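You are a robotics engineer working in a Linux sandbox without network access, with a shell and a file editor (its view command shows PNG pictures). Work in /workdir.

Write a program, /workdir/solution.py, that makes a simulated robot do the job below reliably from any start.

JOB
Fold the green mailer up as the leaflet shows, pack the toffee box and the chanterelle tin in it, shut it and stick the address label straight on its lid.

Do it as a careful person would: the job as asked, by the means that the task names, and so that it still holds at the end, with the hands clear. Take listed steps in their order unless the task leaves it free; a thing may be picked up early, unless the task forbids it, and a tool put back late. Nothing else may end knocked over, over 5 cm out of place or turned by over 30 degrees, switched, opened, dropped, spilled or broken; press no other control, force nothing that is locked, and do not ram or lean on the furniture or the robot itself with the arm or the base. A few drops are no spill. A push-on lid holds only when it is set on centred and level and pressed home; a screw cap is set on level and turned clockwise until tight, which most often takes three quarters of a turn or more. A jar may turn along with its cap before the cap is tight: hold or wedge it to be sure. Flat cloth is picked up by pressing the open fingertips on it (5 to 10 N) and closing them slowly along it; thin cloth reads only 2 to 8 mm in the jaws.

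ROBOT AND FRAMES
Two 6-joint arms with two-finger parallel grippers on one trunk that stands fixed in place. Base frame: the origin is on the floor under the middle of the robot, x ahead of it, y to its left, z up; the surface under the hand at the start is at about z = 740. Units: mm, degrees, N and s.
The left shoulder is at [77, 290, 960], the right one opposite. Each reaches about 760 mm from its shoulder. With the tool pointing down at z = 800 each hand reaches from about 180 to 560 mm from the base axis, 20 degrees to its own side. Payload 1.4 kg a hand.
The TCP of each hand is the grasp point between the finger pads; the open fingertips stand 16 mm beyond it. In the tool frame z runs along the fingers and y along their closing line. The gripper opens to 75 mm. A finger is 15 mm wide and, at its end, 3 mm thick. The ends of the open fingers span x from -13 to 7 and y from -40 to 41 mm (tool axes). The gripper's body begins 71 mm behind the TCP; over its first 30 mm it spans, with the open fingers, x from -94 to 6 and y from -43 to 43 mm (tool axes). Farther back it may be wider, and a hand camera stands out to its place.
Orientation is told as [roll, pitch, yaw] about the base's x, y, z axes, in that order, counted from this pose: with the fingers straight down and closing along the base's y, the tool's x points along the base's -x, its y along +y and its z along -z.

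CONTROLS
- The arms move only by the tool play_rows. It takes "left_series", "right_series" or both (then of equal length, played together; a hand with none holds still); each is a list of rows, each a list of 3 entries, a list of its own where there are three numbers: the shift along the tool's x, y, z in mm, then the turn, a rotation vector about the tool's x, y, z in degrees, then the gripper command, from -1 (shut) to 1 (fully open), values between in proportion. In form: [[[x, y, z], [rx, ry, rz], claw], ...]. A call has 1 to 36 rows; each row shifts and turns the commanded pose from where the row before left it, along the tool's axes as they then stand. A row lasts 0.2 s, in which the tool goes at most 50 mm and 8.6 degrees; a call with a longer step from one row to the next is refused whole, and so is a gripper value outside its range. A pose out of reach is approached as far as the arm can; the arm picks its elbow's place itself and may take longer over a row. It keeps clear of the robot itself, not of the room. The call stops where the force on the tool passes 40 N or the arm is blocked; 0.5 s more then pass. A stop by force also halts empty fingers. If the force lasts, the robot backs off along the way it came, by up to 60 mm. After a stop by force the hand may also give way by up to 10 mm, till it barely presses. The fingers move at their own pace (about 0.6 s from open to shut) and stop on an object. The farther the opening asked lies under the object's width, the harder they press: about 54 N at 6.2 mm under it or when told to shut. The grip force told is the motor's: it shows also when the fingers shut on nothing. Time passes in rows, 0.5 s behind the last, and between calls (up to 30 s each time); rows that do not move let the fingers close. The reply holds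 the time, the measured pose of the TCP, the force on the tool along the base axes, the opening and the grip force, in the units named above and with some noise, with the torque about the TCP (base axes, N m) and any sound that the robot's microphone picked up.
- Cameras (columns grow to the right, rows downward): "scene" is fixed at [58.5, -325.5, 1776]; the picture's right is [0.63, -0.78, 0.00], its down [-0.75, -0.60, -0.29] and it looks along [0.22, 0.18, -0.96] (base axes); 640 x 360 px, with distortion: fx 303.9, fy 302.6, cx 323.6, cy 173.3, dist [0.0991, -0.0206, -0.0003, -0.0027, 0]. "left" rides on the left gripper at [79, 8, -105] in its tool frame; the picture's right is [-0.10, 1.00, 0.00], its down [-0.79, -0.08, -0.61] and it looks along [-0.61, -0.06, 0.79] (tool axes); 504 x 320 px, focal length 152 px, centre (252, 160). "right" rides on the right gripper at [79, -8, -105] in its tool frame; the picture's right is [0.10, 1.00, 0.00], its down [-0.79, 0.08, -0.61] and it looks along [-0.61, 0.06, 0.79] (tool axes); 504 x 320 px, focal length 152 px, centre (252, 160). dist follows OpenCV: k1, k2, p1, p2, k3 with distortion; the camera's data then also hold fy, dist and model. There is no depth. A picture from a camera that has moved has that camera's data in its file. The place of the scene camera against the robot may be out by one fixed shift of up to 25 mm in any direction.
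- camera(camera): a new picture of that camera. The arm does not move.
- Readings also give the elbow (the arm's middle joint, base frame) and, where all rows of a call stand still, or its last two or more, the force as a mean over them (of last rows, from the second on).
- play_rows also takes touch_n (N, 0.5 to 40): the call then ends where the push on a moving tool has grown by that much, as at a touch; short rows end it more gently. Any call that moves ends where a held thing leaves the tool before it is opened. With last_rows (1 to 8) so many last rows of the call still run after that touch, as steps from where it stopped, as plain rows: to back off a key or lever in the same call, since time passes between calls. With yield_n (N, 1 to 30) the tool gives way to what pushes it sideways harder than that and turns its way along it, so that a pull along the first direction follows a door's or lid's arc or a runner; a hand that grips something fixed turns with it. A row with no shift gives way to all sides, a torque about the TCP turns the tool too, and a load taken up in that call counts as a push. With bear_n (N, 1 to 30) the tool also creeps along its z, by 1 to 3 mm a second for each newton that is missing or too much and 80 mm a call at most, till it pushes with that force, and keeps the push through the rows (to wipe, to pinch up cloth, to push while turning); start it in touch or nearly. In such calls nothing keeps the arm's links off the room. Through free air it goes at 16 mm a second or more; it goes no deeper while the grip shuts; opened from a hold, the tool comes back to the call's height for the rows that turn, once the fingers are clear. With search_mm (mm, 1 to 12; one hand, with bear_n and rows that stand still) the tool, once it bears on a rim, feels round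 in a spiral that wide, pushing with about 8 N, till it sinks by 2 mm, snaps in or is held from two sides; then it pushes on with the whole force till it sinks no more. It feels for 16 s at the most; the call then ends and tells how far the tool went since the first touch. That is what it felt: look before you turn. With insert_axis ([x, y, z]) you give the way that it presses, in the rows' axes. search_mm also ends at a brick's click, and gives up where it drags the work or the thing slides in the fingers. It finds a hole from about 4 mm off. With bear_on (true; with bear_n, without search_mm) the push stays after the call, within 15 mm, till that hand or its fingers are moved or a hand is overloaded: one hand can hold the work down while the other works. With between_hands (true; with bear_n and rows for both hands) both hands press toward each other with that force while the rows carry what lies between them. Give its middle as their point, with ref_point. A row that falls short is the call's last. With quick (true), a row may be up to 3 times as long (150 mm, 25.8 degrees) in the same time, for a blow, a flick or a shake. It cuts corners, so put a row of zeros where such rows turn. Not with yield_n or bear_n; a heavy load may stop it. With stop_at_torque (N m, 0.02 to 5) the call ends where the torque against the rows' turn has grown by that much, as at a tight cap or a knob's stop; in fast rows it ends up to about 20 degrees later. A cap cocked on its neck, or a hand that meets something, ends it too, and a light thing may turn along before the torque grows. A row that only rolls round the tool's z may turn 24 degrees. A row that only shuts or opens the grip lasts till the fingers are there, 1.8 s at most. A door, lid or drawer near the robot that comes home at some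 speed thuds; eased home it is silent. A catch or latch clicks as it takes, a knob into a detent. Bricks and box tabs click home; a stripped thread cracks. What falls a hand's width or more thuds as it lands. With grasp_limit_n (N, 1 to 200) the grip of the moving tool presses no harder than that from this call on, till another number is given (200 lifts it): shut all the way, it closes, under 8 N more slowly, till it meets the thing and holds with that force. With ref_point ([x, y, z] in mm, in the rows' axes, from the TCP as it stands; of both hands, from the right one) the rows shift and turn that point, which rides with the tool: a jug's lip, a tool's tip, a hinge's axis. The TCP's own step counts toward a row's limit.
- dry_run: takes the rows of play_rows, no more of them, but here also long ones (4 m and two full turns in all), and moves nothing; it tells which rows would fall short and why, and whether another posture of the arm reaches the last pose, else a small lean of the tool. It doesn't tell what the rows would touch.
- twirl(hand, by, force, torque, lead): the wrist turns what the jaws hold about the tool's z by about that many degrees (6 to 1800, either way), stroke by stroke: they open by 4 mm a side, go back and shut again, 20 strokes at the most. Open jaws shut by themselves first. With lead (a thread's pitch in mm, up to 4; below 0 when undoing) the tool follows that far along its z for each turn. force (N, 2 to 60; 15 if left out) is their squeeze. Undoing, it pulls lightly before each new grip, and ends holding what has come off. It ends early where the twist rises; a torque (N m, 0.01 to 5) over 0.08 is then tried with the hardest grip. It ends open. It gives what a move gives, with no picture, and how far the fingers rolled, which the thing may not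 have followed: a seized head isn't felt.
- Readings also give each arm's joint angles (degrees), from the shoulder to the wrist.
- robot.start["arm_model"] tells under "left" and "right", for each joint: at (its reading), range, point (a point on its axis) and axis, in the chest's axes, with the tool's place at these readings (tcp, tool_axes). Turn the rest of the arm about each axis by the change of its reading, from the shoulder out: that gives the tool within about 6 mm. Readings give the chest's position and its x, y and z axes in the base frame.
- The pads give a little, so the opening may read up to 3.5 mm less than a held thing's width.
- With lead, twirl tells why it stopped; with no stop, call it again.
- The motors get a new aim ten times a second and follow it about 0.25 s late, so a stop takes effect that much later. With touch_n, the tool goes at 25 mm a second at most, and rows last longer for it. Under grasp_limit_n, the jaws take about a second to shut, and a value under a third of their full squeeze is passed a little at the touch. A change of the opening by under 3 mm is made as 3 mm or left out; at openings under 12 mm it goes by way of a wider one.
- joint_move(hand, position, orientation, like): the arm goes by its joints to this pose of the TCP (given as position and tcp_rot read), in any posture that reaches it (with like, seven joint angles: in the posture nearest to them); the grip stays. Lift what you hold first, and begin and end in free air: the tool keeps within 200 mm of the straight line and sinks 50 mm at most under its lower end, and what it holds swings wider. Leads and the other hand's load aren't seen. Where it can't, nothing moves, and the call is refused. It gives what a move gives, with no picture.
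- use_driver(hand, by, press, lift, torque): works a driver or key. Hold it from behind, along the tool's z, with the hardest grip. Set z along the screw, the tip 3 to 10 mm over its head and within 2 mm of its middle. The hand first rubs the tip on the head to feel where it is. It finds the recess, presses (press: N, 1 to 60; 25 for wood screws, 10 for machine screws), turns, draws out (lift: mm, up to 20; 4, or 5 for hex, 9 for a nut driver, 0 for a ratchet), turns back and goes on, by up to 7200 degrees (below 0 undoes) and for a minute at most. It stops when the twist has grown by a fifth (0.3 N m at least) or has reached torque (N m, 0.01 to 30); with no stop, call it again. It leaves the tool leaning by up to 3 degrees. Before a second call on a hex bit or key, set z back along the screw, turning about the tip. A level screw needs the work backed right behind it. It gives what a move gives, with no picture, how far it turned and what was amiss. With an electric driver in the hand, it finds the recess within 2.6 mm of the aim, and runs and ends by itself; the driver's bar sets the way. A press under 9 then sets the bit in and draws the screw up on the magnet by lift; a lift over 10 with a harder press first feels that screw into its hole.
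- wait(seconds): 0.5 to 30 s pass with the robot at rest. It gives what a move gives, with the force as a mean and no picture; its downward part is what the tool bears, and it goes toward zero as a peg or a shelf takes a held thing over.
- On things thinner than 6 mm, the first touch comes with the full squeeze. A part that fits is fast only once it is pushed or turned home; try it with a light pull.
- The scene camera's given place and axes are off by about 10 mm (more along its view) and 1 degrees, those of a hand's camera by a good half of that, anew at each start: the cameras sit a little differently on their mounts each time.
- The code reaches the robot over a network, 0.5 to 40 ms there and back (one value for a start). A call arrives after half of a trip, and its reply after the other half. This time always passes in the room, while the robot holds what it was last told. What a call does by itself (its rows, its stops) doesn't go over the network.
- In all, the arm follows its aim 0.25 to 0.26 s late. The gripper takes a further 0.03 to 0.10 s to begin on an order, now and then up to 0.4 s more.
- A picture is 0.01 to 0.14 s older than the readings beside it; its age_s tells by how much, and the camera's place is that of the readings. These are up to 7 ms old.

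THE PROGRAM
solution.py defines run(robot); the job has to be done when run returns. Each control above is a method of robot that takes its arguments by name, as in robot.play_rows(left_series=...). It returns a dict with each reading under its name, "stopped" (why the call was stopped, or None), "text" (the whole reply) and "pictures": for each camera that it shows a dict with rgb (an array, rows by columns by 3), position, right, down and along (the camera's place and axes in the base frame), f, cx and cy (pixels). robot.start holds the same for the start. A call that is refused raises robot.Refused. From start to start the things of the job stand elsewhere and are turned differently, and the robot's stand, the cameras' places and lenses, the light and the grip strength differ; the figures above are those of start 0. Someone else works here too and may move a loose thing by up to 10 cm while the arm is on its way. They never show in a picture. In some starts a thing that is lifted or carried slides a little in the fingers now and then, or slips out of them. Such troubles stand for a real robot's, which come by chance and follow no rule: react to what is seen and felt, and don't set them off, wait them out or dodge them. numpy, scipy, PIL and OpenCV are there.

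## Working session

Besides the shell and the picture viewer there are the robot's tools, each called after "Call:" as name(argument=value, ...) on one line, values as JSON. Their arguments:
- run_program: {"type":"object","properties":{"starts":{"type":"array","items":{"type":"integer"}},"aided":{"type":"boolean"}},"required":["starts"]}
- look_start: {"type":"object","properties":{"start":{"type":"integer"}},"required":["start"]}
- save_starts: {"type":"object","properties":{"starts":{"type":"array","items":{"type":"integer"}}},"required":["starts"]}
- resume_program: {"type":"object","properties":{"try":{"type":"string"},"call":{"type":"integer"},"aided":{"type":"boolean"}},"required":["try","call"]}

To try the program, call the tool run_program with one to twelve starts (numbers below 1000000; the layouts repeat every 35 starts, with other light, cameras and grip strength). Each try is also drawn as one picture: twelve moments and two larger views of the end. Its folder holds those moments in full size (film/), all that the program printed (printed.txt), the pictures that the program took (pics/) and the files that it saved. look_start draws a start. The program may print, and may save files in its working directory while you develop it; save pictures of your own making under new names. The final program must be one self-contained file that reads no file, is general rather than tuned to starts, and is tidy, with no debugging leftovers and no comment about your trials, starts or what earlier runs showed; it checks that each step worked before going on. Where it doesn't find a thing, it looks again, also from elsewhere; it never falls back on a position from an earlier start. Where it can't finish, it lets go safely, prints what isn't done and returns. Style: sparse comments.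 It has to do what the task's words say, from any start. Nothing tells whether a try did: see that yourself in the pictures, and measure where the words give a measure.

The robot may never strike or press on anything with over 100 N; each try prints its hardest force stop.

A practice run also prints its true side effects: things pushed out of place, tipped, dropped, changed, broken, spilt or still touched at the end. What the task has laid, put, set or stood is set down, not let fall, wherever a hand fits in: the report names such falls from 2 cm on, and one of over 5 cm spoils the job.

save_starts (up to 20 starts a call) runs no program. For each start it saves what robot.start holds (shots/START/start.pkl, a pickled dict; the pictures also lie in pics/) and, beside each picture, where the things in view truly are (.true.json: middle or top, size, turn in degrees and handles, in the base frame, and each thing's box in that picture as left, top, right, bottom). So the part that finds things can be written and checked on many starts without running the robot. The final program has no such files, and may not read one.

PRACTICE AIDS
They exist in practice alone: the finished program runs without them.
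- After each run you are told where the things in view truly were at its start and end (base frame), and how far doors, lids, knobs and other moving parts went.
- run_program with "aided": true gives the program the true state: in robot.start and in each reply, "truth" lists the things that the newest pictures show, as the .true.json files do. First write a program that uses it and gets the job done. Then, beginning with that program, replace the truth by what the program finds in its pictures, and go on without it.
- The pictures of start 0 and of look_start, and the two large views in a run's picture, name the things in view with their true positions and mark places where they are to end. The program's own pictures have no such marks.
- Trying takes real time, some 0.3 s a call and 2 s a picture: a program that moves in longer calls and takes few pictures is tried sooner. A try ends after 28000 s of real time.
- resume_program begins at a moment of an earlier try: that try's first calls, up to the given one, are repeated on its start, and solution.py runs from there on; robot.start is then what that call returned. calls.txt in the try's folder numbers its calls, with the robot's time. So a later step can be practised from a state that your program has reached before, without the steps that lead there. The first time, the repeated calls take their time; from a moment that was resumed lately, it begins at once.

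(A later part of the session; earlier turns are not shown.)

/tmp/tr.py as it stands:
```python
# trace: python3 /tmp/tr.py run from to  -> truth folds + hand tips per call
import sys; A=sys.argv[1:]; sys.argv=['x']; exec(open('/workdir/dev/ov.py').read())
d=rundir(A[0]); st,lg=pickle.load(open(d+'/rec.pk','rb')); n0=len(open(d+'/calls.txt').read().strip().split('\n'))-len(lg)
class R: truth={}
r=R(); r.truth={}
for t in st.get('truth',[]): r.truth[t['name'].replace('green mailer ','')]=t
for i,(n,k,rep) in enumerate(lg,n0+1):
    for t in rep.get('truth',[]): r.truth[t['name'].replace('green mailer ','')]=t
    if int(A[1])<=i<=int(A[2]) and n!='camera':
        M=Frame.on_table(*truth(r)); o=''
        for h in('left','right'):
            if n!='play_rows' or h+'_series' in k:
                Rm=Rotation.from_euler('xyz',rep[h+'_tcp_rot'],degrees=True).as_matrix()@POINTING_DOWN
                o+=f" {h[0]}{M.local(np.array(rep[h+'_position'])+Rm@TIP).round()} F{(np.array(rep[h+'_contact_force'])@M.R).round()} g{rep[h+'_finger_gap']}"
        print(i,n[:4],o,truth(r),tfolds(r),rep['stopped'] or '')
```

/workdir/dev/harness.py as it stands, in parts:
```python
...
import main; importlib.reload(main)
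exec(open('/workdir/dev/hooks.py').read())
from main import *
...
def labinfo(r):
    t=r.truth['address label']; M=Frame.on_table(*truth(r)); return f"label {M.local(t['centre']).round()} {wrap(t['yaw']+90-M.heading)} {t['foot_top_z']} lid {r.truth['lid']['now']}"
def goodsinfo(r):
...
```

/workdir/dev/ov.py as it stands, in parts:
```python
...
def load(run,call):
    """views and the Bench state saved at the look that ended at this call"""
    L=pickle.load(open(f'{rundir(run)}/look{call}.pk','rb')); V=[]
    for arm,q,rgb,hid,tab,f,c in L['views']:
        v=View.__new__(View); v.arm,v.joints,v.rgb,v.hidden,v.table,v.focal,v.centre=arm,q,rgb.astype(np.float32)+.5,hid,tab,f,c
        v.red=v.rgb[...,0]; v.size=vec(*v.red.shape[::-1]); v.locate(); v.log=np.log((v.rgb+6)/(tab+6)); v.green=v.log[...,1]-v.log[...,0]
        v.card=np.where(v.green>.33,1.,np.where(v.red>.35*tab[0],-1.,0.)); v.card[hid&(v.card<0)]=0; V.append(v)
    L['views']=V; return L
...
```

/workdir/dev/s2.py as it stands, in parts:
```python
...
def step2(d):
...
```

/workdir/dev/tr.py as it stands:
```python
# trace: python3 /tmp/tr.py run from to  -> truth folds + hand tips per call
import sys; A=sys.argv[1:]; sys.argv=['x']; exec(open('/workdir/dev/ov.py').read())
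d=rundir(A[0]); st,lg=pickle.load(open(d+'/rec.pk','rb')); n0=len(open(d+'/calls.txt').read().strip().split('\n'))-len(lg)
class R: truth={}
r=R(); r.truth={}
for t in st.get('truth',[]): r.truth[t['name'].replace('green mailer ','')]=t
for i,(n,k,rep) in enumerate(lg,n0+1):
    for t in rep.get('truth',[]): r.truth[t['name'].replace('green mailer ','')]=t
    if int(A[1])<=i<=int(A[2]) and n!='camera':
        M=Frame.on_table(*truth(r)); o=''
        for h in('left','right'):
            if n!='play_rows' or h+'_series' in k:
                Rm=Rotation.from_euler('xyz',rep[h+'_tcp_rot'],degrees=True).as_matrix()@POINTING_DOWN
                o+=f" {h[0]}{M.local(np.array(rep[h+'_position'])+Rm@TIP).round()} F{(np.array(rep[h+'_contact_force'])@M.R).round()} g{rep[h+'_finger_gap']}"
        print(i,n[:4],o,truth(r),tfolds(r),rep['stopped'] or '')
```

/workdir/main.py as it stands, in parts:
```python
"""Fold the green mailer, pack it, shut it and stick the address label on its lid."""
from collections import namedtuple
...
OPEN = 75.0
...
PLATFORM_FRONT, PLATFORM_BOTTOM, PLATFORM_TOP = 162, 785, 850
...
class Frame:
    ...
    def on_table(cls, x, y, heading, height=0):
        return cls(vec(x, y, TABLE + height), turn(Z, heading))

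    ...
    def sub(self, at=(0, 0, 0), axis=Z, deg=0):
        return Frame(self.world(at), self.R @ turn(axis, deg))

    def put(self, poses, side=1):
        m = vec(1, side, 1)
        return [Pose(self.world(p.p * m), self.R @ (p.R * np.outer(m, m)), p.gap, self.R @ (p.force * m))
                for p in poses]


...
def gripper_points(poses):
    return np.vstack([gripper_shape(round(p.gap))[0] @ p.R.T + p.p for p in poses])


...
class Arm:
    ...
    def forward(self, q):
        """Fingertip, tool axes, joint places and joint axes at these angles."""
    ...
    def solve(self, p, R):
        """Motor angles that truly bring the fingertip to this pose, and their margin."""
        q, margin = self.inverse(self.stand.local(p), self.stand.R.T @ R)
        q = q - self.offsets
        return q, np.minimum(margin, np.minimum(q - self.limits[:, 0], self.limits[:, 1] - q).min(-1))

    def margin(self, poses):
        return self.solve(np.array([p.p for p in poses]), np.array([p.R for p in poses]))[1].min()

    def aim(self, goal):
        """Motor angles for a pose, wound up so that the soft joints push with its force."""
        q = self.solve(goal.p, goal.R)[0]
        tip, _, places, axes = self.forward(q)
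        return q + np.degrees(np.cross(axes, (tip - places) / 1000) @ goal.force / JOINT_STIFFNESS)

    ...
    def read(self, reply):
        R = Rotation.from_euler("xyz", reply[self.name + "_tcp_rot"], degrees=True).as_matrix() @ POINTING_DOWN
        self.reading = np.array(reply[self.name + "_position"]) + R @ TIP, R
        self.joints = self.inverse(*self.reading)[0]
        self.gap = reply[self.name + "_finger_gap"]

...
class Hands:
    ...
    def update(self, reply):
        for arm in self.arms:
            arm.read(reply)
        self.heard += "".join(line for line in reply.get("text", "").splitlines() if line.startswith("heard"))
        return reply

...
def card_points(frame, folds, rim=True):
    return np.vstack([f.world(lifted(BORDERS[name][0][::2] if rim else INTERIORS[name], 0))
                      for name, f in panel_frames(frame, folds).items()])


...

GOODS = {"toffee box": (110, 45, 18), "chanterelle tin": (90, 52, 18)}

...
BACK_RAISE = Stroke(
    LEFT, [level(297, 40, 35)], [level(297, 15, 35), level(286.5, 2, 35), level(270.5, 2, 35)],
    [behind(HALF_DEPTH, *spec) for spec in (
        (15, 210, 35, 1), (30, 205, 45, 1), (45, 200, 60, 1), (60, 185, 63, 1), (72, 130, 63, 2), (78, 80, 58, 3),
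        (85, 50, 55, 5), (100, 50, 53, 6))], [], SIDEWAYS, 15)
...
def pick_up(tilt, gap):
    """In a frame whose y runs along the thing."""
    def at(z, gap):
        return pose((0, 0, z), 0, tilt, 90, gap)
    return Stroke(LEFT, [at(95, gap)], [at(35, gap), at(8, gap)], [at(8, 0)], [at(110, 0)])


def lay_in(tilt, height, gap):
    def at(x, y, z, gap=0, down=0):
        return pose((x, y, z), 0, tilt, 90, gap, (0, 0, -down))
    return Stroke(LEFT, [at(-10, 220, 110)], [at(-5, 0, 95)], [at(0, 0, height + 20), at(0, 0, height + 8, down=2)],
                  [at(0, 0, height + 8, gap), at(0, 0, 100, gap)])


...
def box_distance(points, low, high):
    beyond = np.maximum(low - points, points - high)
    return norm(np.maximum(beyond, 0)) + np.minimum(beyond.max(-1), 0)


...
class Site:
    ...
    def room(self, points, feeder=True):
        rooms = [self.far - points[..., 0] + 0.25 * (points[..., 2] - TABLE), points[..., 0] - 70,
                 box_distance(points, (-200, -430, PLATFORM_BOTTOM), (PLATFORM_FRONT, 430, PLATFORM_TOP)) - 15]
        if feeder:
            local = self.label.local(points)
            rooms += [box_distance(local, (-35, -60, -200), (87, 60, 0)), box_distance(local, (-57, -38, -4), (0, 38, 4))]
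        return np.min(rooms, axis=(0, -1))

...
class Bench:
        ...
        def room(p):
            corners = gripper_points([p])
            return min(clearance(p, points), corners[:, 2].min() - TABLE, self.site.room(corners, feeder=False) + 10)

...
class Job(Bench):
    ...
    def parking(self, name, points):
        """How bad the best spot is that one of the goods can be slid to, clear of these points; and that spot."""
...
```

```bash
cd /workdir; sed -n '/== 11/,$p' runs/102_start64/log.txt | cut -c1-130 | head -36; cat /tmp/f.sh; sh /tmp/f.sh 102_start64 324 351 | head -40
```

```text
== 11 shut the lid
 [326] look True [390. -18.   4.] d [-0. -0.  0.] err [-4.  7.  1.] [(237, 0.65), (239, 0.64), (237, 0.64), (239, 0.64)] fr94/90 b
 [329] look True [389. -18.   4.] d [-1.  0.  0.] err [-5.  7.  1.] [(223, 0.73), (223, 0.73)] fr94/90 ba90/91 li5/5 tu64/64 lfe86
 [330] l  off [ 0.5  4.1 -2.9] F [  0.   0. -12.] felt [-1.  3. 11.] gap 0.0
 [332] look True [371.  53.   7.] d [-18.  71.   2.] err [-19.  79.   3.] [(40, 0.76), (68, 0.82)] fr82/90 ba83/91 li12/4 tu65/64 
 [334] look True [375.  51.   6.] d [ 4. -2. -0.] err [-15.  77.   2.] [(53, 0.65), (53, 0.62)] fr85/90 ba85/91 li11/4 tu65/64 lfe
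 [335] r  off [ 4.9  0.1 -0.9] F [ 2.  0. -3.] felt [2. 2. 1.] gap 59.8
 [336] r  off [ 4.4 -0.4 -0.4] F [ 2.  0. -3.] felt [-1. -1.  3.] gap 59.8
 [337] r  off [ 5.5 -0.6 -0.7] F [ 3.  0. -3.] felt [2. 1. 1.] gap 55.9
 [338] r  off [8.3 1.1 1.7] F [ 4.  0. -2.] felt [2. 3. 2.] gap 47.1
 [339] r  off [11.5  3.6  5. ] F [ 4.  0. -2.] felt [1. 1. 0.] gap 46.4
 [340] r  off [7.1 4.3 2.2] F [ 2.  0. -3.] felt [2. 2. 1.] gap 43.6
 [341] r  off [8.  4.7 4.8] F [ 2.  0. -3.] felt [2. 4. 3.] gap 40.9
 [342] r  off [11.8  6.2 12.3] F [ 2.  0. -3.] felt [-2. -2. 11.] gap 38.5
 [343] r  off [18.8  9.5 22.3] F [ 2.  0. -3.] felt [-4. -4. 17.] gap 39.4
 [344] r  off [ -4.  -11.7  -3.6] F [ -0.  -0. -18.] felt [-6. -3. 24.] gap 69.8
 [351] look True [384. -21.   4.] d [  9. -72.  -2.] err [-5.  6.  1.] [(186, 0.41), (190, 0.47), (241, 0.81), (265, 0.89)] fr83/9
!! [351] Setback: the lid did not stay shut.
 [359] look True [384. -20.   4.] d [ 0.  1. -0.] err [-5.  7.  1.] [(300, 0.76), (300, 0.76)] fr84/91 ba91/91 li55/54 tu55/48 lfe
 [361] look True [384. -20.   4.] d [0. 0. 0.] err [-5.  7.  1.] [(299, 0.75), (300, 0.74), (300, 0.75), (300, 0.74)] fr85/91 ba91
 [364] look True [383. -20.   5.] d [-1.  0.  1.] err [-6.  7.  2.] [(250, 0.82)] fr84/91 ba89/91 li56/54 tu52/48 lfe85/90 rfe85/9
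 [365] l  off [-1.2  3.1 -2.7] F [  0.   0. -12.] felt [ 2.  2. 12.] gap 0.0
 [367] look True [378. -16.   7.] d [-5.  4.  2.] err [-5. 11.  2.] [(60, 0.97)] fr84/91 ba91/91 li56/54 tu53/48 lfe85/90 rfe85/90
 [369] r  off [ 1.  -0.7 -1. ] F [ 3.  0. -3.] felt [1. 1. 1.] gap 63.9
 [370] r  off [ 0.5 -0.3  0.2] F [ 3.  0. -2.] felt [-1.  0.  0.] gap 56.1
 [371] r  off [2.8 0.2 2.2] F [ 4.  0. -1.] felt [0. 3. 1.] gap 47.2
 [372] r  off [4.4 0.4 1.7] F [ 4.  0. -2.] felt [-5. -3.  1.] gap 47.2
 [373] r  off [-1.6 -0.2 -1.7] F [ 2.  0. -3.] felt [2. 2. 1.] gap 44.5
 [374] r  off [-2.  -0.3 -1.8] F [ 2.  0. -3.] felt [0. 1. 1.] gap 40.8
 [375] r  off [-1.8 -0.3 -0.8] F [ 2.  0. -3.] felt [-2.  0.  2.] gap 37.9
 [376] r  off [-2.3 -0.3 -0.4] F [ 2.  0. -3.] felt [-0.  0.  2.] gap 38.1
 [377] r  off [ -8.5 -13.2  -5.1] F [ -0.  -0. -18.] felt [-5. -3. 24.] gap 69.9
 [384] look True [384. -18.   6.] d [ 6. -2. -1.] err [-6.  5.  2.] [(290, 0.62), (329, 0.77), (289, 0.63), (329, 0.77)] fr85/91 b
!! [384] Setback: the lid did not stay shut.
 [392] look True [384. -18.   6.] d [-1. -0. -0.] err [-6.  5.  2.] [(317, 0.76), (316, 0.77)] fr86/91 ba90/90 li56/55 tu42/45 lfe
 [394] look True [384. -18.   6.] d [ 0. -0.  0.] err [-6.  5.  2.] [(324, 0.77), (328, 0.77), (325, 0.77), (328, 0.77)] fr86/91 b
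python3 /tmp/tr.py "$@" | sed -E 's/ (lfe|lbe|lo|lr|rfe|rbe|ro|rr|ri)[0-9]+//g; s/(lw-?[0-9]+) li[0-9]+/\1/' | cut -c1-150
327 play  l[ 82. 116. 100.] F[ 2. -1.  0.] g0.0 [394. -25.   3.] fr90 ba91 li5 tu64 lw104 rw99 
330 play  l[60. 17. -2.] F[-1.  3. 11.] g0.0 [390. -26.   4.] fr90 ba91 li4 tu64 lw103 rw99 
331 play  r[ 56.   2. 225.] F[-6. -4. -3.] g54.0 [390. -26.   4.] fr90 ba91 li4 tu64 lw103 rw99 
333 play  r[ 46.  76. 221.] F[-7. -4. -2.] g54.0 [390. -26.   4.] fr90 ba91 li4 tu64 lw103 rw99 
335 play  r[-17.  71. 124.] F[3. 2. 1.] g59.8 [391. -26.   4.] fr90 ba91 li40 tu87 lw103 rw99 
336 play  r[-16.  71. 119.] F[-1. -1.  3.] g59.8 [391. -26.   4.] fr90 ba91 li40 tu90 lw103 rw99 
337 play  r[-15.  71. 115.] F[2. 1. 1.] g55.9 [391. -26.   4.] fr90 ba91 li41 tu98 lw103 rw99 
338 play  r[-13.  70. 114.] F[2. 3. 2.] g47.1 [390. -24.   2.] fr90 ba91 li41 tu105 lw103 rw99 
339 play  r[-19.  70. 104.] F[1. 1. 0.] g46.4 [390. -24.   2.] fr90 ba91 li47 tu106 lw103 rw99 
340 play  r[-28.  70.  92.] F[2. 2. 1.] g43.6 [389. -25.   2.] fr90 ba91 li58 tu100 lw103 rw99 
341 play  r[-29.  70.  89.] F[2. 4. 3.] g40.9 [389. -26.   2.] fr90 ba91 li60 tu100 lw103 rw99 
342 play  r[-30.  71.  88.] F[-2. -2. 11.] g38.5 [389. -26.   2.] fr91 ba91 li60 tu102 lw103 rw99 
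343 play  r[-29.  70.  86.] F[-4. -4. 17.] g39.4 [390. -24.   1.] fr91 ba91 li60 tu103 lw103 rw99 
344 play  r[-56.  61.  52.] F[-6. -3. 24.] g69.8 [385. -32.   4.] fr91 ba91 li88 tu34 lw103 rw99 
345 play  l[ 80. 196.  96.] F[-0.  0. -2.] g0.0 [386. -31.   4.] fr91 ba91 li87 tu31 lw103 rw99 
346 wait  l[ 80. 196.  97.] F[ 1. -0. -1.] g0.0 r[-57.  61.  52.] F[-6. -2. 23.] g69.8 [386. -31.   4.] fr91 ba91 li87 tu31 lw103 rw99 
347 play  r[-56.  66. 113.] F[ 1.  2. -1.] g69.8 [389. -27.   3.] fr91 ba91 li54 tu48 lw103 rw99 
348 play  l[-58. 287. 175.] F[ 3. -1.  2.] g75.0 [389. -27.   3.] fr91 ba91 li54 tu48 lw103 rw99 
349 play  r[ -92. -142.  174.] F[-4. -1. -2.] g74.8 [389. -27.   3.] fr91 ba91 li54 tu48 lw103 rw99 
```

```bash
cd /workdir; cat > /tmp/g56.py <<'E'
import sys; sys.path.insert(0,'/workdir')
import main; from main import *
exec(open('/workdir/dev/hooks.py').read())
job,n,tr=pickle.load(open('runs/102_start56/step8.pk','rb')); name='chanterelle tin'; arm=job.arms[1]
print(job.goods[name].place,job.places['packing'],job.site.edges,arm.limits)
box=Frame.on_table(*job.places['packing'])
for deg in(90,-90):
    f=job.goods[name].sub(deg=deg)
    for tilt in (0,15,30):
        poses=f.put(pick_up(tilt,OPEN).poses); print(deg,tilt,arm.margin(poses),arm.margin(box.put(lay_in(tilt,3,OPEN).poses)),job.site.room(gripper_points(poses)),arm.solve(poses[2].p,poses[2].R)[0])
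print(job.parking(name,card_points(job.mailer,job.folds)))
job,n,tr=pickle.load(open('runs/102_start46/step2.pk','rb')); arm=job.arms[1]; print({k:v for k,v in job.places.items()},job.mailer.place)
st,lg=pickle.load(open('runs/102_start46/rec.pk','rb'))
for i in (129,130):
    r=lg[i][2]; print(lg[i][0],r.get('left_position'),r.get('left_tcp_rot'),r.get('left_joint angles'),r.get('left_elbow'))
M=job.mailer
for p in M.put(BACK_RAISE.poses)[:7]:
    g=gripper_points([p]); print(p.p,job.site.room(g),g[box_distance(g,(-200,-430,PLATFORM_BOTTOM),(PLATFORM_FRONT,430,PLATFORM_TOP)).argmin()],arm.forward(arm.aim(p))[2][3:5].round(),arm.margin([p]))
E
python3 /tmp/g56.py; sed -n '/== 3/,/Setback/p' runs/102_start46/log.txt | cut -c1-150
```

```text
[253.  459.3  51.4] [386.  40.   0.] [[  -1.    0.  168.]
 [   0.    1. -580.]] [[-173.   148. ]
 [ -88.   118. ]
 [ -11.8  161.2]
 [ -74.2  101.8]
 [ -88.    88. ]
 [-118.   118. ]]
90 0 37.50875284342386 23.635678362795204 3.647650765401284 [ 40.7  25.1 113.6  36.8   0.2 -10.2]
90 15 30.74237361663566 34.67579070229671 -19.31667683287992 [ 38.7  13.9 129.9  16.9  -3.  -11.8]
90 30 15.03184122006715 25.429253433312 -39.36368284304618 [ 35.8   7.  145.7  -6.4  -7.3 -13.1]
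-90 0 -47.29950847211349 23.635678362795204 -21.1316606905539 [ 36.3  10.9 135.4  29.1   0.2 165.3]
-90 15 -50.409801342341936 34.67579070229671 -6.289239835110374 [ 39.   20.9 119.3  49.9   3.3 168.4]
-90 30 -53.17625974508452 25.429253433312 19.409527118827036 [ 41.   33.5 102.4  69.    5.2 171.2]
(np.float64(6.047706370964655), array([255., 465., 740.]))
{'front wall': array([362., -50., 100.]), 'back wall': array([362., -50.,  95.]), 'right ears': array([398., -80.,   5.]), 'left side': array([362., -95., -15.]), 'right side': array([386., -20.,  -5.]), 'packing': array([386., -20.,  -5.]), 'flaps': array([386., -20.,   0.]), 'shutting': array([386., -20.,   0.]), 'nudging': array([362., -65.,  90.])} [362.9 -49.9 102.8]
camera None None None None
play_rows [269.3, 242.4, 779.6] [-35.7, -0.6, 10.7] [-11.1, 20.2, 0.0, 143.6, 15.9, 54.3, -0.4] [169.0, 321.1, 1207.9]
[267.9 233.1 780. ] -2.5970444621999604 [153.2 293.8 862.4] [[ 289.  346. 1006.]
 [ 289.  346.  932.]] 30.986862422921405
[267.9 233.1 755. ] -23.82814649344499 [153.2 293.8 837.4] [[289. 346. 981.]
 [289. 346. 907.]] 30.03664856183667
[270.3 222.9 742. ] -23.281562065478596 [153.7 291.4 835.9] [[289. 335. 968.]
 [291. 336. 894.]] 29.38265774029844
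[273.8 207.3 742. ] -19.74083369135488 [157.3 275.8 835.9] [[289. 320. 967.]
 [295. 320. 894.]] 28.949824385407368
[276.  197.4 790.5] 7.891251704173101 [161.3 258.1 872.9] [[ 289.  310. 1016.]
 [ 297.  310.  943.]] 30.590643236498607
[281.4 173.7 839. ] 40.53249689795538 [163.8 247.  905.5] [[ 285.  310. 1044.]
 [ 297.  310.  971.]] 31.84648522050645
[289.2 139.3 878.6] 52.85416544947692 [168.5 226.2 917.5] [[ 275.  304. 1042.]
 [ 299.  304.  972.]] 29.342227967907576
== 3 raise the back wall
 [116] look True [362. -50. 102.] d [-1.  0. -0.] err [-1.  3.  0.] [(181, 0.85)] fr84/83
 [117] r  off [-1.5 -2.3 -4.7] F [ -0.   2. -22.] felt [ 2. -2. 19.] gap 0.0
 [119] look True [362. -52. 102.] d [ 0. -2. -0.] err [-1.  1. -0.] [(86, 0.78), (87, 0.77)] fr84/83
 [120] l  off [ 9.8 -5.3 -3. ] F [  0.   0. -12.] felt [1. 1. 0.] gap 0.0
 [121] l  off [ 8.3 -2.3 -0.5] F [  2. -12.   0.] felt [-3. 12.  2.] gap 0.0
 [127] look True [360. -50. 102.] d [-2.  2.  0.] err [-3.  2.  0.] [(161, 0.7), (162, 0.7)] fr84/83 tu15/12
 [128] r  off [ 2.6 -1.6 -4.4] F [ -0.   2. -22.] felt [-0. -1. 20.] gap 0.0
 [130] look True [362. -52. 102.] d [ 2. -2. -0.] err [-1.  0. -0.] [(115, 0.84)] fr84/81 tu16/12
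  > 131 ["left hand out of reach, approached as far as the arm can: row 3 (row 3: the arm would meet the robot's body; short by 8.0 mm and 0.0 degrees
 [131] l FAILED off [-50.7 239.7 -26.2] F [ 1. -6. -1.] felt [-1.  0.  1.] gap 0.0
!! [131] Setback: the left hand was stopped.
```

```bash
cd /workdir; sed -n '/== 12/,$p' runs/102_start41/log.txt | cut -c1-130 | head -36; cat > /tmp/lb.py <<'E'
import sys; sys.path.insert(0,'/workdir')
import main; from main import *
exec(open('/workdir/dev/hooks.py').read())
for d in sys.argv[1:]:
    d=glob.glob('runs/'+d+'*')[0]
    job,n,tr=pickle.load(open(d+'/step11.pk','rb')); n2=pickle.load(open(d+'/step12.pk','rb'))[1]
    st,lg=pickle.load(open(d+'/rec.pk','rb')); T=dict(tr); print(d)
    for i,(name,kw,r) in list(enumerate(lg))[n2-9:n2]:
        T.update({t['name'].replace('green mailer ',''):t for t in r.get('truth',[])})
        m=T['lid']; l=T['address label']; arm=job.hands.right
        if name!='camera': arm.read(r)
        p=arm.now
        print(i+1,name,'tip',p.p.round(),'gap',arm.gap,'lab',l['centre'],l['yaw'],l['foot_top_z'],'in hand',((l['centre']-p.p)@p.R).round(),'lid',m['centre'],r.get('right_contact_force'))
E
python3 /tmp/lb.py 102_start41 102_start62; ls runs/102_start41/pics | tail -24 | grep png | tr '\n' ' '
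```

```text
== 12 stick the label on
 [332] look True [382. -17.   3.] d [ 1.  1. -1.] err [ -5. -10.  -3.] [(399, 0.89)] fr92/89 ba90/91 li90/92 tu90/88 lfe85/90 rfe8
 [333] l  off [ 3.4 -2.6 -0.4] F [  0.   0. -12.] felt [-2.  0. 15.] gap 0.0
 [335] label True [ 385. -303.   18.] err [-14. -12.] -2.3 (25, 90)
  whiteness 0.12
 [341] look False [382. -17.   3.] d [0. 0. 0.] err [ -5. -10.  -3.] [(156, 0.56), (156, 0.56)] fr92/89 ba90/91 li90/92 tu90/88 lf
  > 343 ['stopped in row 23 (right hand): the held thing left the tool; the commanded pose is now the measured one']
## 12 ok @345 88s [387.  -7.   6.] fr90 ba91 li92 tu88 lfe90 lbe90 lw103 lo90 lr90 li89 rfe90 rbe90 rw99 ro90 rr91 ri89 label [ 21
== 13 rub the label down
 [347] look True [381. -18.   4.] d [-1. -2.  1.] err [ -6. -11.  -2.] [(150, 0.77), (150, 0.77)] fr92/90 ba90/91 li90/92 tu90/88 
  whiteness 1.0
 [356] look True [379. -21.   3.] d [-3. -2. -1.] err [-6. -9. -2.] [(337, 0.67), (339, 0.67), (338, 0.67), (339, 0.67)] fr90/89 b
## 13 ok @356 51s [385. -12.   5.] fr89 ba91 li91 tu88 lfe90 lbe90 lw103 lo90 lr90 li89 rfe90 rbe90 rw99 ro90 rr91 ri89 label [ 21
runs/102_start41
337 wait tip [ 359. -312.  828.] gap 0.8 lab [408.0, -288.0, 832.0] -70.0 [815.0, 849.0] in hand [ -8. -50.  21.] lid [388.0, -7.0, 800.0] [1.6, 2.6, 3.4]
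338 play_rows tip [ 385. -303.  943.] gap 0.6 lab [410.0, -296.0, 910.0] -74.0 [852.0, 968.0] in hand [  1. -10.  41.] lid [388.0, -7.0, 800.0] [-0.1, -0.3, -1.0]
339 camera tip [ 385. -303.  943.] gap 0.6 lab [410.0, -296.0, 910.0] -74.0 [852.0, 968.0] in hand [  1. -10.  41.] lid [388.0, -7.0, 800.0] None
340 play_rows tip [398. -34. 919.] gap 0.6 lab [410.0, -28.0, 884.0] -87.0 [825.0, 942.0] in hand [-5.  3. 37.] lid [388.0, -7.0, 800.0] [-2.3, -4.9, -1.1]
341 camera tip [398. -34. 919.] gap 0.6 lab [410.0, -28.0, 884.0] -87.0 [825.0, 942.0] in hand [-5.  3. 37.] lid [388.0, -7.0, 800.0] None
342 play_rows tip [397. -35. 887.] gap 0.6 lab [417.0, -28.0, 856.0] -87.0 [802.0, 910.0] in hand [-6. -6. 37.] lid [388.0, -7.0, 800.0] [0.8, 0.5, 0.8]
343 play_rows tip [353. -39. 821.] gap 0.0 lab [411.0, -30.0, 803.0] -88.0 [800.0, 806.0] in hand [ -5. -46.  41.] lid [388.0, -7.0, 800.0] [0.4, -1.4, 0.2]
344 play_rows tip [355. -37. 821.] gap 0.0 lab [411.0, -30.0, 803.0] -88.0 [800.0, 806.0] in hand [ -4. -43.  40.] lid [388.0, -7.0, 800.0] [-1.8, -2.6, -0.7]
345 play_rows tip [288. -41. 872.] gap 16.0 lab [411.0, -30.0, 803.0] -88.0 [800.0, 806.0] in hand [ -3. -83. 115.] lid [388.0, -7.0, 800.0] [0.6, 0.3, -1.5]
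runs/102_start62
311 play_rows tip [ 357. -354.  829.] gap 0.4 lab [406.0, -368.0, 832.0] -126.0 [815.0, 850.0] in hand [-19. -43.  18.] lid [389.0, -13.0, 800.0] [-2.0, 2.5, 10.9]
312 wait tip [ 358. -353.  827.] gap 0.4 lab [406.0, -368.0, 832.0] -126.0 [815.0, 850.0] in hand [-19. -44.  17.] lid [389.0, -13.0, 800.0] [0.6, -0.1, 5.1]
313 play_rows tip [ 383. -373.  943.] gap 0.4 lab [407.0, -371.0, 911.0] -127.0 [857.0, 966.0] in hand [-17.  -3.  37.] lid [389.0, -13.0, 800.0] [-0.6, -0.2, -1.2]
314 camera tip [ 383. -373.  943.] gap 0.4 lab [407.0, -371.0, 911.0] -127.0 [857.0, 966.0] in hand [-17.  -3.  37.] lid [389.0, -13.0, 800.0] None
315 play_rows tip [398. -39. 920.] gap 0.4 lab [414.0, -29.0, 887.0] -85.0 [832.0, 941.0] in hand [-10.  -2.  37.] lid [389.0, -13.0, 800.0] [-3.8, -3.9, -1.4]
316 camera tip [398. -39. 920.] gap 0.4 lab [414.0, -29.0, 887.0] -85.0 [832.0, 941.0] in hand [-10.  -2.  37.] lid [389.0, -13.0, 800.0] None
317 play_rows tip [397. -39. 888.] gap 0.4 lab [418.0, -28.0, 857.0] -85.0 [804.0, 910.0] in hand [-10.  -6.  37.] lid [389.0, -13.0, 800.0] [-0.6, 0.4, 1.6]
318 play_rows tip [355. -41. 822.] gap 0.4 lab [402.0, -30.0, 823.0] -85.0 [803.0, 843.0] in hand [ -8. -43.  19.] lid [389.0, -13.0, 800.0] [3.5, 1.1, 0.1]
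319 play_rows tip [286. -45. 872.] gap 16.4 lab [390.0, -31.0, 803.0] -85.0 [801.0, 805.0] in hand [ -8. -67. 106.] lid [388.0, -13.0, 800.0] [0.3, -0.4, -1.4]
349_right.png 371_left.png 372_right.png 374_left.png 375_right.png 378_right.png 382_right.png 384_right.png 391_right.png 392_right.png 399_left.png 400_right.png 
```

```bash
cd /workdir; wc src/*.py; cat src/a_base.py
```

```text
  390  2063 16431 src/a_base.py
  406  2577 20393 src/b_vision.py
  284  2060 14156 src/c_moves.py
  130   742  6812 src/d_plan.py
  294  1695 15290 src/e_bench.py
  509  2155 23261 src/f_job.py
 2013 11292 96343 total
"""Fold the green mailer, pack it, shut it and stick the address label on its lid."""
from collections import namedtuple
from functools import lru_cache

import cv2
import numpy as np
from scipy.ndimage import map_coordinates
from scipy.spatial import ConvexHull, cKDTree
from scipy.spatial.transform import Rotation

TABLE = 740.0
X, Y, Z = np.eye(3)
POINTING_DOWN = np.diag([-1.0, 1.0, -1.0])
TIP = np.array([1.5, 0.0, 16.0])
OPEN = 75.0
JOINT_STIFFNESS = np.array([400, 360, 300, 14, 14, 11.0])  # N m / rad
TILTS = np.array(sorted(range(-30, 55, 5), key=abs))[:, None]
PLATFORM_FRONT, PLATFORM_BOTTOM, PLATFORM_TOP = 162, 785, 850


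class Setback(Exception):
    """Something went wrong; the step may be tried again."""


# ---------------------------------------------------------------- geometry

def vec(*values):
    return np.array(values, float)


def sin(deg):
    return np.sin(np.radians(deg))


def cos(deg):
    return np.cos(np.radians(deg))


def wrap(deg):
    return (deg + 180) % 360 - 180


def norm(v):
    return np.linalg.norm(v, axis=-1)


def turn(axis, deg=None):
    """Rotation about an axis; without an angle the axis is a rotation vector in degrees."""
    length = norm(axis)
    if length < 1e-9:
        return np.eye(3)
    x, y, z = np.asarray(axis) / length
    cross = np.array([[0, -z, y], [z, 0, -x], [-y, x, 0]])
    deg = length if deg is None else deg
    return np.eye(3) + sin(deg) * cross + (1 - cos(deg)) * cross @ cross


def rotvec(R):
    return Rotation.from_matrix(R).as_rotvec(degrees=True)


def grid(*axes):
    return np.stack(np.meshgrid(*axes, indexing="ij"), -1).reshape(-1, len(axes))


def block(xs, ys, zs):
    return grid(xs, ys, zs).astype(float)


def interpolated(keys, spacing=(15, 15, 6)):
    parts = [np.linspace(a, b, int(np.abs((b - a) / spacing).max()) + 2)[1:] for a, b in zip(keys, keys[1:])]
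    return np.vstack([keys[0], *parts])


Pose = namedtuple("Pose", "p R gap force")


def pose(at, pitch=0, lean=0, yaw=0, gap=0, force=(0, 0, 0), finger=0):
    """A fingertip pose, told for the left hand; the right hand takes its mirror image.

    The tip leads away from the robot by pitch and toward the other hand by lean; yaw swings
    the camera outward. With finger = -1 or 1 the place is that of one finger, not the middle.
    """
    axis = vec(np.tan(np.radians(pitch)), -np.tan(np.radians(lean)), -1)
    tilt = turn(np.cross(-Z, axis), np.degrees(np.arccos(1 / norm(axis))))
    R = tilt @ turn(Z, -yaw) @ POINTING_DOWN
    return Pose(vec(*at) - finger * gap / 2 * R[:, 1], R, gap, vec(*force))


def shifted(p, by, **changes):
    return p._replace(p=p.p + by, **changes)


class Frame:
    def __init__(self, origin, R):
        self.origin, self.R = origin, R

    @classmethod
    def on_table(cls, x, y, heading, height=0):
        return cls(vec(x, y, TABLE + height), turn(Z, heading))

    @property
    def heading(self):
        return np.degrees(np.arctan2(self.R[1, 0], self.R[0, 0]))

    @property
    def place(self):
        return vec(*self.origin[:2], self.heading)

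    def world(self, points):
        return np.asarray(points, float) @ self.R.T + self.origin

    def local(self, points):
        return (np.asarray(points, float) - self.origin) @ self.R

    def sub(self, at=(0, 0, 0), axis=Z, deg=0):
        return Frame(self.world(at), self.R @ turn(axis, deg))

    def put(self, poses, side=1):
        m = vec(1, side, 1)
        return [Pose(self.world(p.p * m), self.R @ (p.R * np.outer(m, m)), p.gap, self.R @ (p.force * m))
                for p in poses]


BASE = Frame.on_table(0, 0, 0)


def camera_frame(picture):
    axes = np.array([picture[name] for name in ("right", "down", "along")]).T
    return Frame(vec(*picture["position"]), Rotation.from_matrix(axes).as_matrix())


def gripper_parts(gap):
    """Corners of the gripper's convex parts, in the tool's axes from the fingertip."""
    outline = [(-3.5, 16, 2.5), (-13, 4, 5), (-30, -15, 10), (-52, -41, 19), (-91, -53, 27)]
    parts = [np.vstack([block([x, 7], [s * gap / 2, s * min(gap / 2 + thick, 62)], [z]) for x, z, thick in pair])
             for s in (1, -1) for pair in (outline[:4], outline[3:])]
    parts += [block([-94, 8], [-48, 48], [-62, -90]), block([-73, -13], [-30, 30], [-90, -200]),
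              block([0, 80], [-8, 8], [-110, -124]), block([72, 100], [-22, 22], [-100, -128])]
    return [part - TIP for part in parts]


@lru_cache(maxsize=None)
def gripper_shape(gap):
    """Points on the gripper, and the faces of each of its parts."""
    parts = gripper_parts(gap)
    points = [(part + np.roll(part, shift, 0)) / 2 for part in parts for shift in (0, 1, 4)]
    return np.vstack(points), [ConvexHull(part).equations for part in parts]


def gripper_points(poses):
    return np.vstack([gripper_shape(round(p.gap))[0] @ p.R.T + p.p for p in poses])


def clearance(p, points):
    """How far the gripper keeps from the points, at least."""
    local = (points - p.p) @ p.R
    local = np.vstack([local[norm(local) < 260], 260 * Z])
    return min((local @ faces[:, :3].T + faces[:, 3]).max(1).min() for faces in gripper_shape(round(p.gap))[1])


# -------------------------------------------------------------------- arms

class Arm:
    """Kinematics of one arm, with the joint and camera offsets found by calibration."""

    def __init__(self, start, name):
        self.name, self.side = name, 1 if name == "left" else -1
        model, chest = start["arm_model"][name], np.array(start["chest position"])
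        used = [0, 1, 3, 4, 5, 6]
        points, axes = np.array(model["point"])[used] + chest, np.array(model["axis"])[used]
        tcp, R = np.array(model["tcp"]) + chest, np.array(model["tool_axes"]).T
        wrist = points[5] + axes[5] * ((points[4] - points[5]) @ axes[5])
        self.base = points[0] * (1, 1, 0)
        self.shoulder = vec(norm((points[1] - self.base)[:2]), 0, points[1][2])
        self.links = norm(np.diff([points[1], points[2], points[3], wrist], axis=0))
        self.hand = (tcp - wrist) @ R + TIP
        self.limits = np.tile([-360.0, 360.0], (6, 1))
        now = self.inverse(tcp + R @ TIP, R)[0]
        sense = np.sign((self.forward(now)[3] * axes).sum(1))[:, None]
        span = np.array(model["range"])[used] - np.array(model["at"])[used, None]
        self.limits = np.sort(now[:, None] + sense * span)
        self.offsets, self.mount, self.stand = np.zeros(6), np.zeros(6), Frame(np.zeros(3), np.eye(3))
        self.table = None  # the table's colour in this arm's camera
        self.read(start)
        self.command, self.goal = self.reading, self.now
        tip, R = self.reading
        camera = camera_frame(start["pictures"][name])
        self.seat = Frame((camera.origin - tip) @ R, R.T @ camera.R)

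    def forward(self, q):
        """Fingertip, tool axes, joint places and joint axes at these angles."""
        swing = turn(Z, q[0])
        places = [self.base, self.base + swing @ self.shoulder]
        for length, slope in zip(self.links, np.cumsum(q[1:4])):
            places.append(places[-1] + swing @ vec(sin(slope), 0, cos(slope)) * length)
        wrist = swing @ turn(Y, slope)
        R = wrist @ turn(X, q[4]) @ turn(Z, q[5])
        axes = [Z] + [swing[:, 1]] * 3 + [wrist[:, 0], R[:, 2]]
        return places[-1] + R @ self.hand, R, np.array(places + places[-1:]), np.array(axes)

    def inverse(self, p, R):
        """Joint angles and their least distance from a limit; takes stacks of poses too."""
        w = p - R @ self.hand - self.base
        swing = np.arctan2(w[..., 1], w[..., 0])
        c, s = np.cos(swing)[..., None], np.sin(swing)[..., None]
        ahead, across = c * R[..., 0, :] + s * R[..., 1, :], c * R[..., 1, :] - s * R[..., 0, :]
        slope = np.arctan2(ahead[..., 2], R[..., 2, 2]) % (2 * np.pi)
        a, b, last = self.links
        r = norm(w[..., :2]) - self.shoulder[0] - last * np.sin(slope)
        z = w[..., 2] - self.shoulder[2] - last * np.cos(slope)
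        bend = np.arccos(np.clip((r * r + z * z - a * a - b * b) / (2 * a * b), -1, 1))
        upper = np.arctan2(r, z) - np.arctan2(b * np.sin(bend), a + b * np.cos(bend))
        q = np.degrees(np.stack([swing, upper, bend, slope - upper - bend, -np.arcsin(across[..., 2].clip(-1, 1)),
                                 np.arctan2(across[..., 0], across[..., 1])], -1))
        margin = np.minimum(q - self.limits[:, 0], self.limits[:, 1] - q).min(-1)
        return q, np.minimum(margin, (a + b - np.hypot(r, z)) / 2)

    def solve(self, p, R):
        """Motor angles that truly bring the fingertip to this pose, and their margin."""
        q, margin = self.inverse(self.stand.local(p), self.stand.R.T @ R)
        q = q - self.offsets
        return q, np.minimum(margin, np.minimum(q - self.limits[:, 0], self.limits[:, 1] - q).min(-1))

    def margin(self, poses):
        return self.solve(np.array([p.p for p in poses]), np.array([p.R for p in poses]))[1].min()

    def aim(self, goal):
        """Motor angles for a pose, wound up so that the soft joints push with its force."""
        q = self.solve(goal.p, goal.R)[0]
        tip, _, places, axes = self.forward(q)
        return q + np.degrees(np.cross(axes, (tip - places) / 1000) @ goal.force / JOINT_STIFFNESS)

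    def give(self, goal, way):
        """By how many millimetres a newton more winds the joints up along a way."""
        tips = [self.forward(self.aim(goal._replace(force=force)))[0] for force in (way, 0 * way)]
        return (tips[0] - tips[1]) @ way

    def true_pose(self, q):
        tip, R = self.forward(q + self.offsets)[:2]
        return Pose(self.stand.world(tip), self.stand.R @ R, self.gap, np.zeros(3))

    @property
    def now(self):
        return self.true_pose(self.joints)

    def motion(self, first):
        """What takes things that were held at a former pose along with the hand."""
        spin = self.now.R @ first.R.T
        return Frame(self.now.p - spin @ first.p, spin)

    def read(self, reply):
        R = Rotation.from_euler("xyz", reply[self.name + "_tcp_rot"], degrees=True).as_matrix() @ POINTING_DOWN
        self.reading = np.array(reply[self.name + "_position"]) + R @ TIP, R
        self.joints = self.inverse(*self.reading)[0]
        self.gap = reply[self.name + "_finger_gap"]

    def eased(self, poses):
        """The poses, tilted as little as brings them well within reach."""
        out = np.mean([p.p for p in poses], 0) - self.base
        tilts = Rotation.from_rotvec(TILTS * np.cross(out, Z) / norm(out[:2]), degrees=True).as_matrix()
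        margins = self.solve(np.array([p.p for p in poses]), tilts[:, None] @ np.array([p.R for p in poses]))[1]
        return [p._replace(R=tilts[np.minimum(margins.min(1), 10).argmax()] @ p.R) for p in poses]

    def sweep(self, poses):
        """The poses that the hand passes on its way, joint by joint, through these."""
        angles, gap = [self.solve(p.p, p.R)[0] for p in poses], max(p.gap for p in poses)
        return [self.true_pose(q)._replace(gap=gap) for q in interpolated(angles, (2.5, 2.5, 3, 6, 6, 8))]

    def hull(self):
        """Convex parts of the gripper and the arm where they are now."""
        p = self.now
        joints = self.stand.world(self.forward(self.joints + self.offsets)[2][1:5])
        cube = block([-42, 42], [-42, 42], [-42, 42])
        return ([part @ p.R.T + p.p for part in gripper_parts(self.gap)]
                + [np.vstack([a + cube, b + cube]) for a, b in zip(joints, joints[1:])])


class Hands:
    """Plays fingertip poses on both arms and keeps track of what they were last told."""

    def __init__(self, robot):
        self.robot = robot
        self.left, self.right = self.arms = [Arm(robot.start, name) for name in ("left", "right")]
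        self.heard = ""

    def update(self, reply):
        for arm in self.arms:
            arm.read(reply)
        self.heard += "".join(line for line in reply.get("text", "").splitlines() if line.startswith("heard"))
        return reply

    def other(self, arm):
        return self.right if arm is self.left else self.left

    def wait(self, seconds):
        self.update(self.robot.wait(seconds=seconds))

    def go(self, arm, poses, step=15, **options):
        return self.play({arm: self.straight(arm, poses, step)}, **options)

    def go_both(self, paths, step=15):
        return self.play({arm: self.straight(arm, poses, step) for arm, poses in paths.items()})

    def travel(self, paths):
        """Moves through free air, joint by joint, so that the way is always within reach."""
        return self.play({arm: self.by_joints(arm, poses) for arm, poses in paths.items()})

    def grip(self, arm, gap, **options):
        return self.go(arm, [arm.goal._replace(gap=gap)], **options)

    def drive(self, arm, poses, step, most, holder=None):
        """Follows poses against a resistance, aiming beyond each by what the fingertip stayed behind before.

        With a holder, the poses go along with that hand as it gives way.
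        """
        lead, first = np.zeros(3), holder and holder.now
        for p in poses:
            if holder:
                p, = holder.motion(first).put([p])
            if not self.go(arm, [shifted(p, lead * p.force.any())], step):
                return False
            lead += 0.7 * (p.p - arm.now.p)
            lead *= min(1, most * arm.give(p, lead / norm(lead)) / norm(lead))
        return True

    @staticmethod
    def between(start, end, step):
        spin = rotvec(start[1].T @ end[1])
        n = int(max(norm(end[0] - start[0]) / step, norm(spin) / 8)) + 1
        return [(start[0] + (end[0] - start[0]) * t, start[1] @ turn(spin * t)) for t in np.arange(1, n + 1) / n]

    def straight(self, arm, poses, step):
        path, last = [], arm.command
        for arm.goal in poses:
            end = arm.forward(arm.aim(arm.goal))[:2]
            path += [(*p, arm.goal.gap) for p in self.between(last, end, step)]
            last = end
        return path

    def by_joints(self, arm, poses):
        path, last = [], arm.command
        for arm.goal in poses:
            q0, q1 = arm.inverse(*last)[0], arm.aim(arm.goal)
            n = int(np.abs((q1 - q0) * (1.5, 1.5, 1.5, 1, 1, 1)).max() / 7) + 1
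            for q in np.linspace(q0, q1, n + 1)[1:]:
                path += [(*p, arm.goal.gap) for p in self.between(last, arm.forward(q)[:2], 46)]
                last = path[-1][:2]
        return path

    @staticmethod
    def rows(arm, path):
        rows, (p0, R0) = [], arm.command
        for p, R, gap in path:
            shift = ((p - R @ TIP) - (p0 - R0 @ TIP)) @ R0
            rows.append([shift.tolist(), rotvec(R0.T @ R).tolist(), float(np.clip(gap / OPEN * 2 - 1, -1, 1))])
            p0, R0 = p, R
        return rows

    def play(self, paths, **options):
        """Plays the paths together; False if a hand was stopped for good or fell short."""
        for _ in range(4):
            n = max(map(len, paths.values()))
            paths = {arm: path + path[-1:] * (n - len(path)) for arm, path in paths.items()}
            for first in range(0, n, 36):
                part = {arm: path[first:first + 36] for arm, path in paths.items()}
                series = {arm.name + "_series": self.rows(arm, path) for arm, path in part.items()}
                reply = self.update(self.robot.play_rows(**series, **options))
                for arm, path in part.items():
                    arm.command = path[-1][:2]
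                short = "short by" in reply["text"]
                if reply["stopped"] or short:
                    break
            else:
                return True
            # After a stop the robot counts further rows from where the hands are.
            for arm in self.arms if reply["stopped"] else part:
                arm.command = arm.reading
            if short or "left the tool" not in reply["stopped"]:
                return False
            done = first + np.argmin(sum(norm([p[0] - arm.reading[0] for p in path]) for arm, path in part.items()))
            paths = {arm: self.between_rows(arm, path[done:]) for arm, path in paths.items()}
            for arm in set(self.arms) - set(paths):
                paths[arm] = self.straight(arm, [arm.goal], 15)
        return False

    def between_rows(self, arm, path):
        return [(*p, path[0][2]) for p in self.between(arm.command, path[0], 15)] + path[1:]
```

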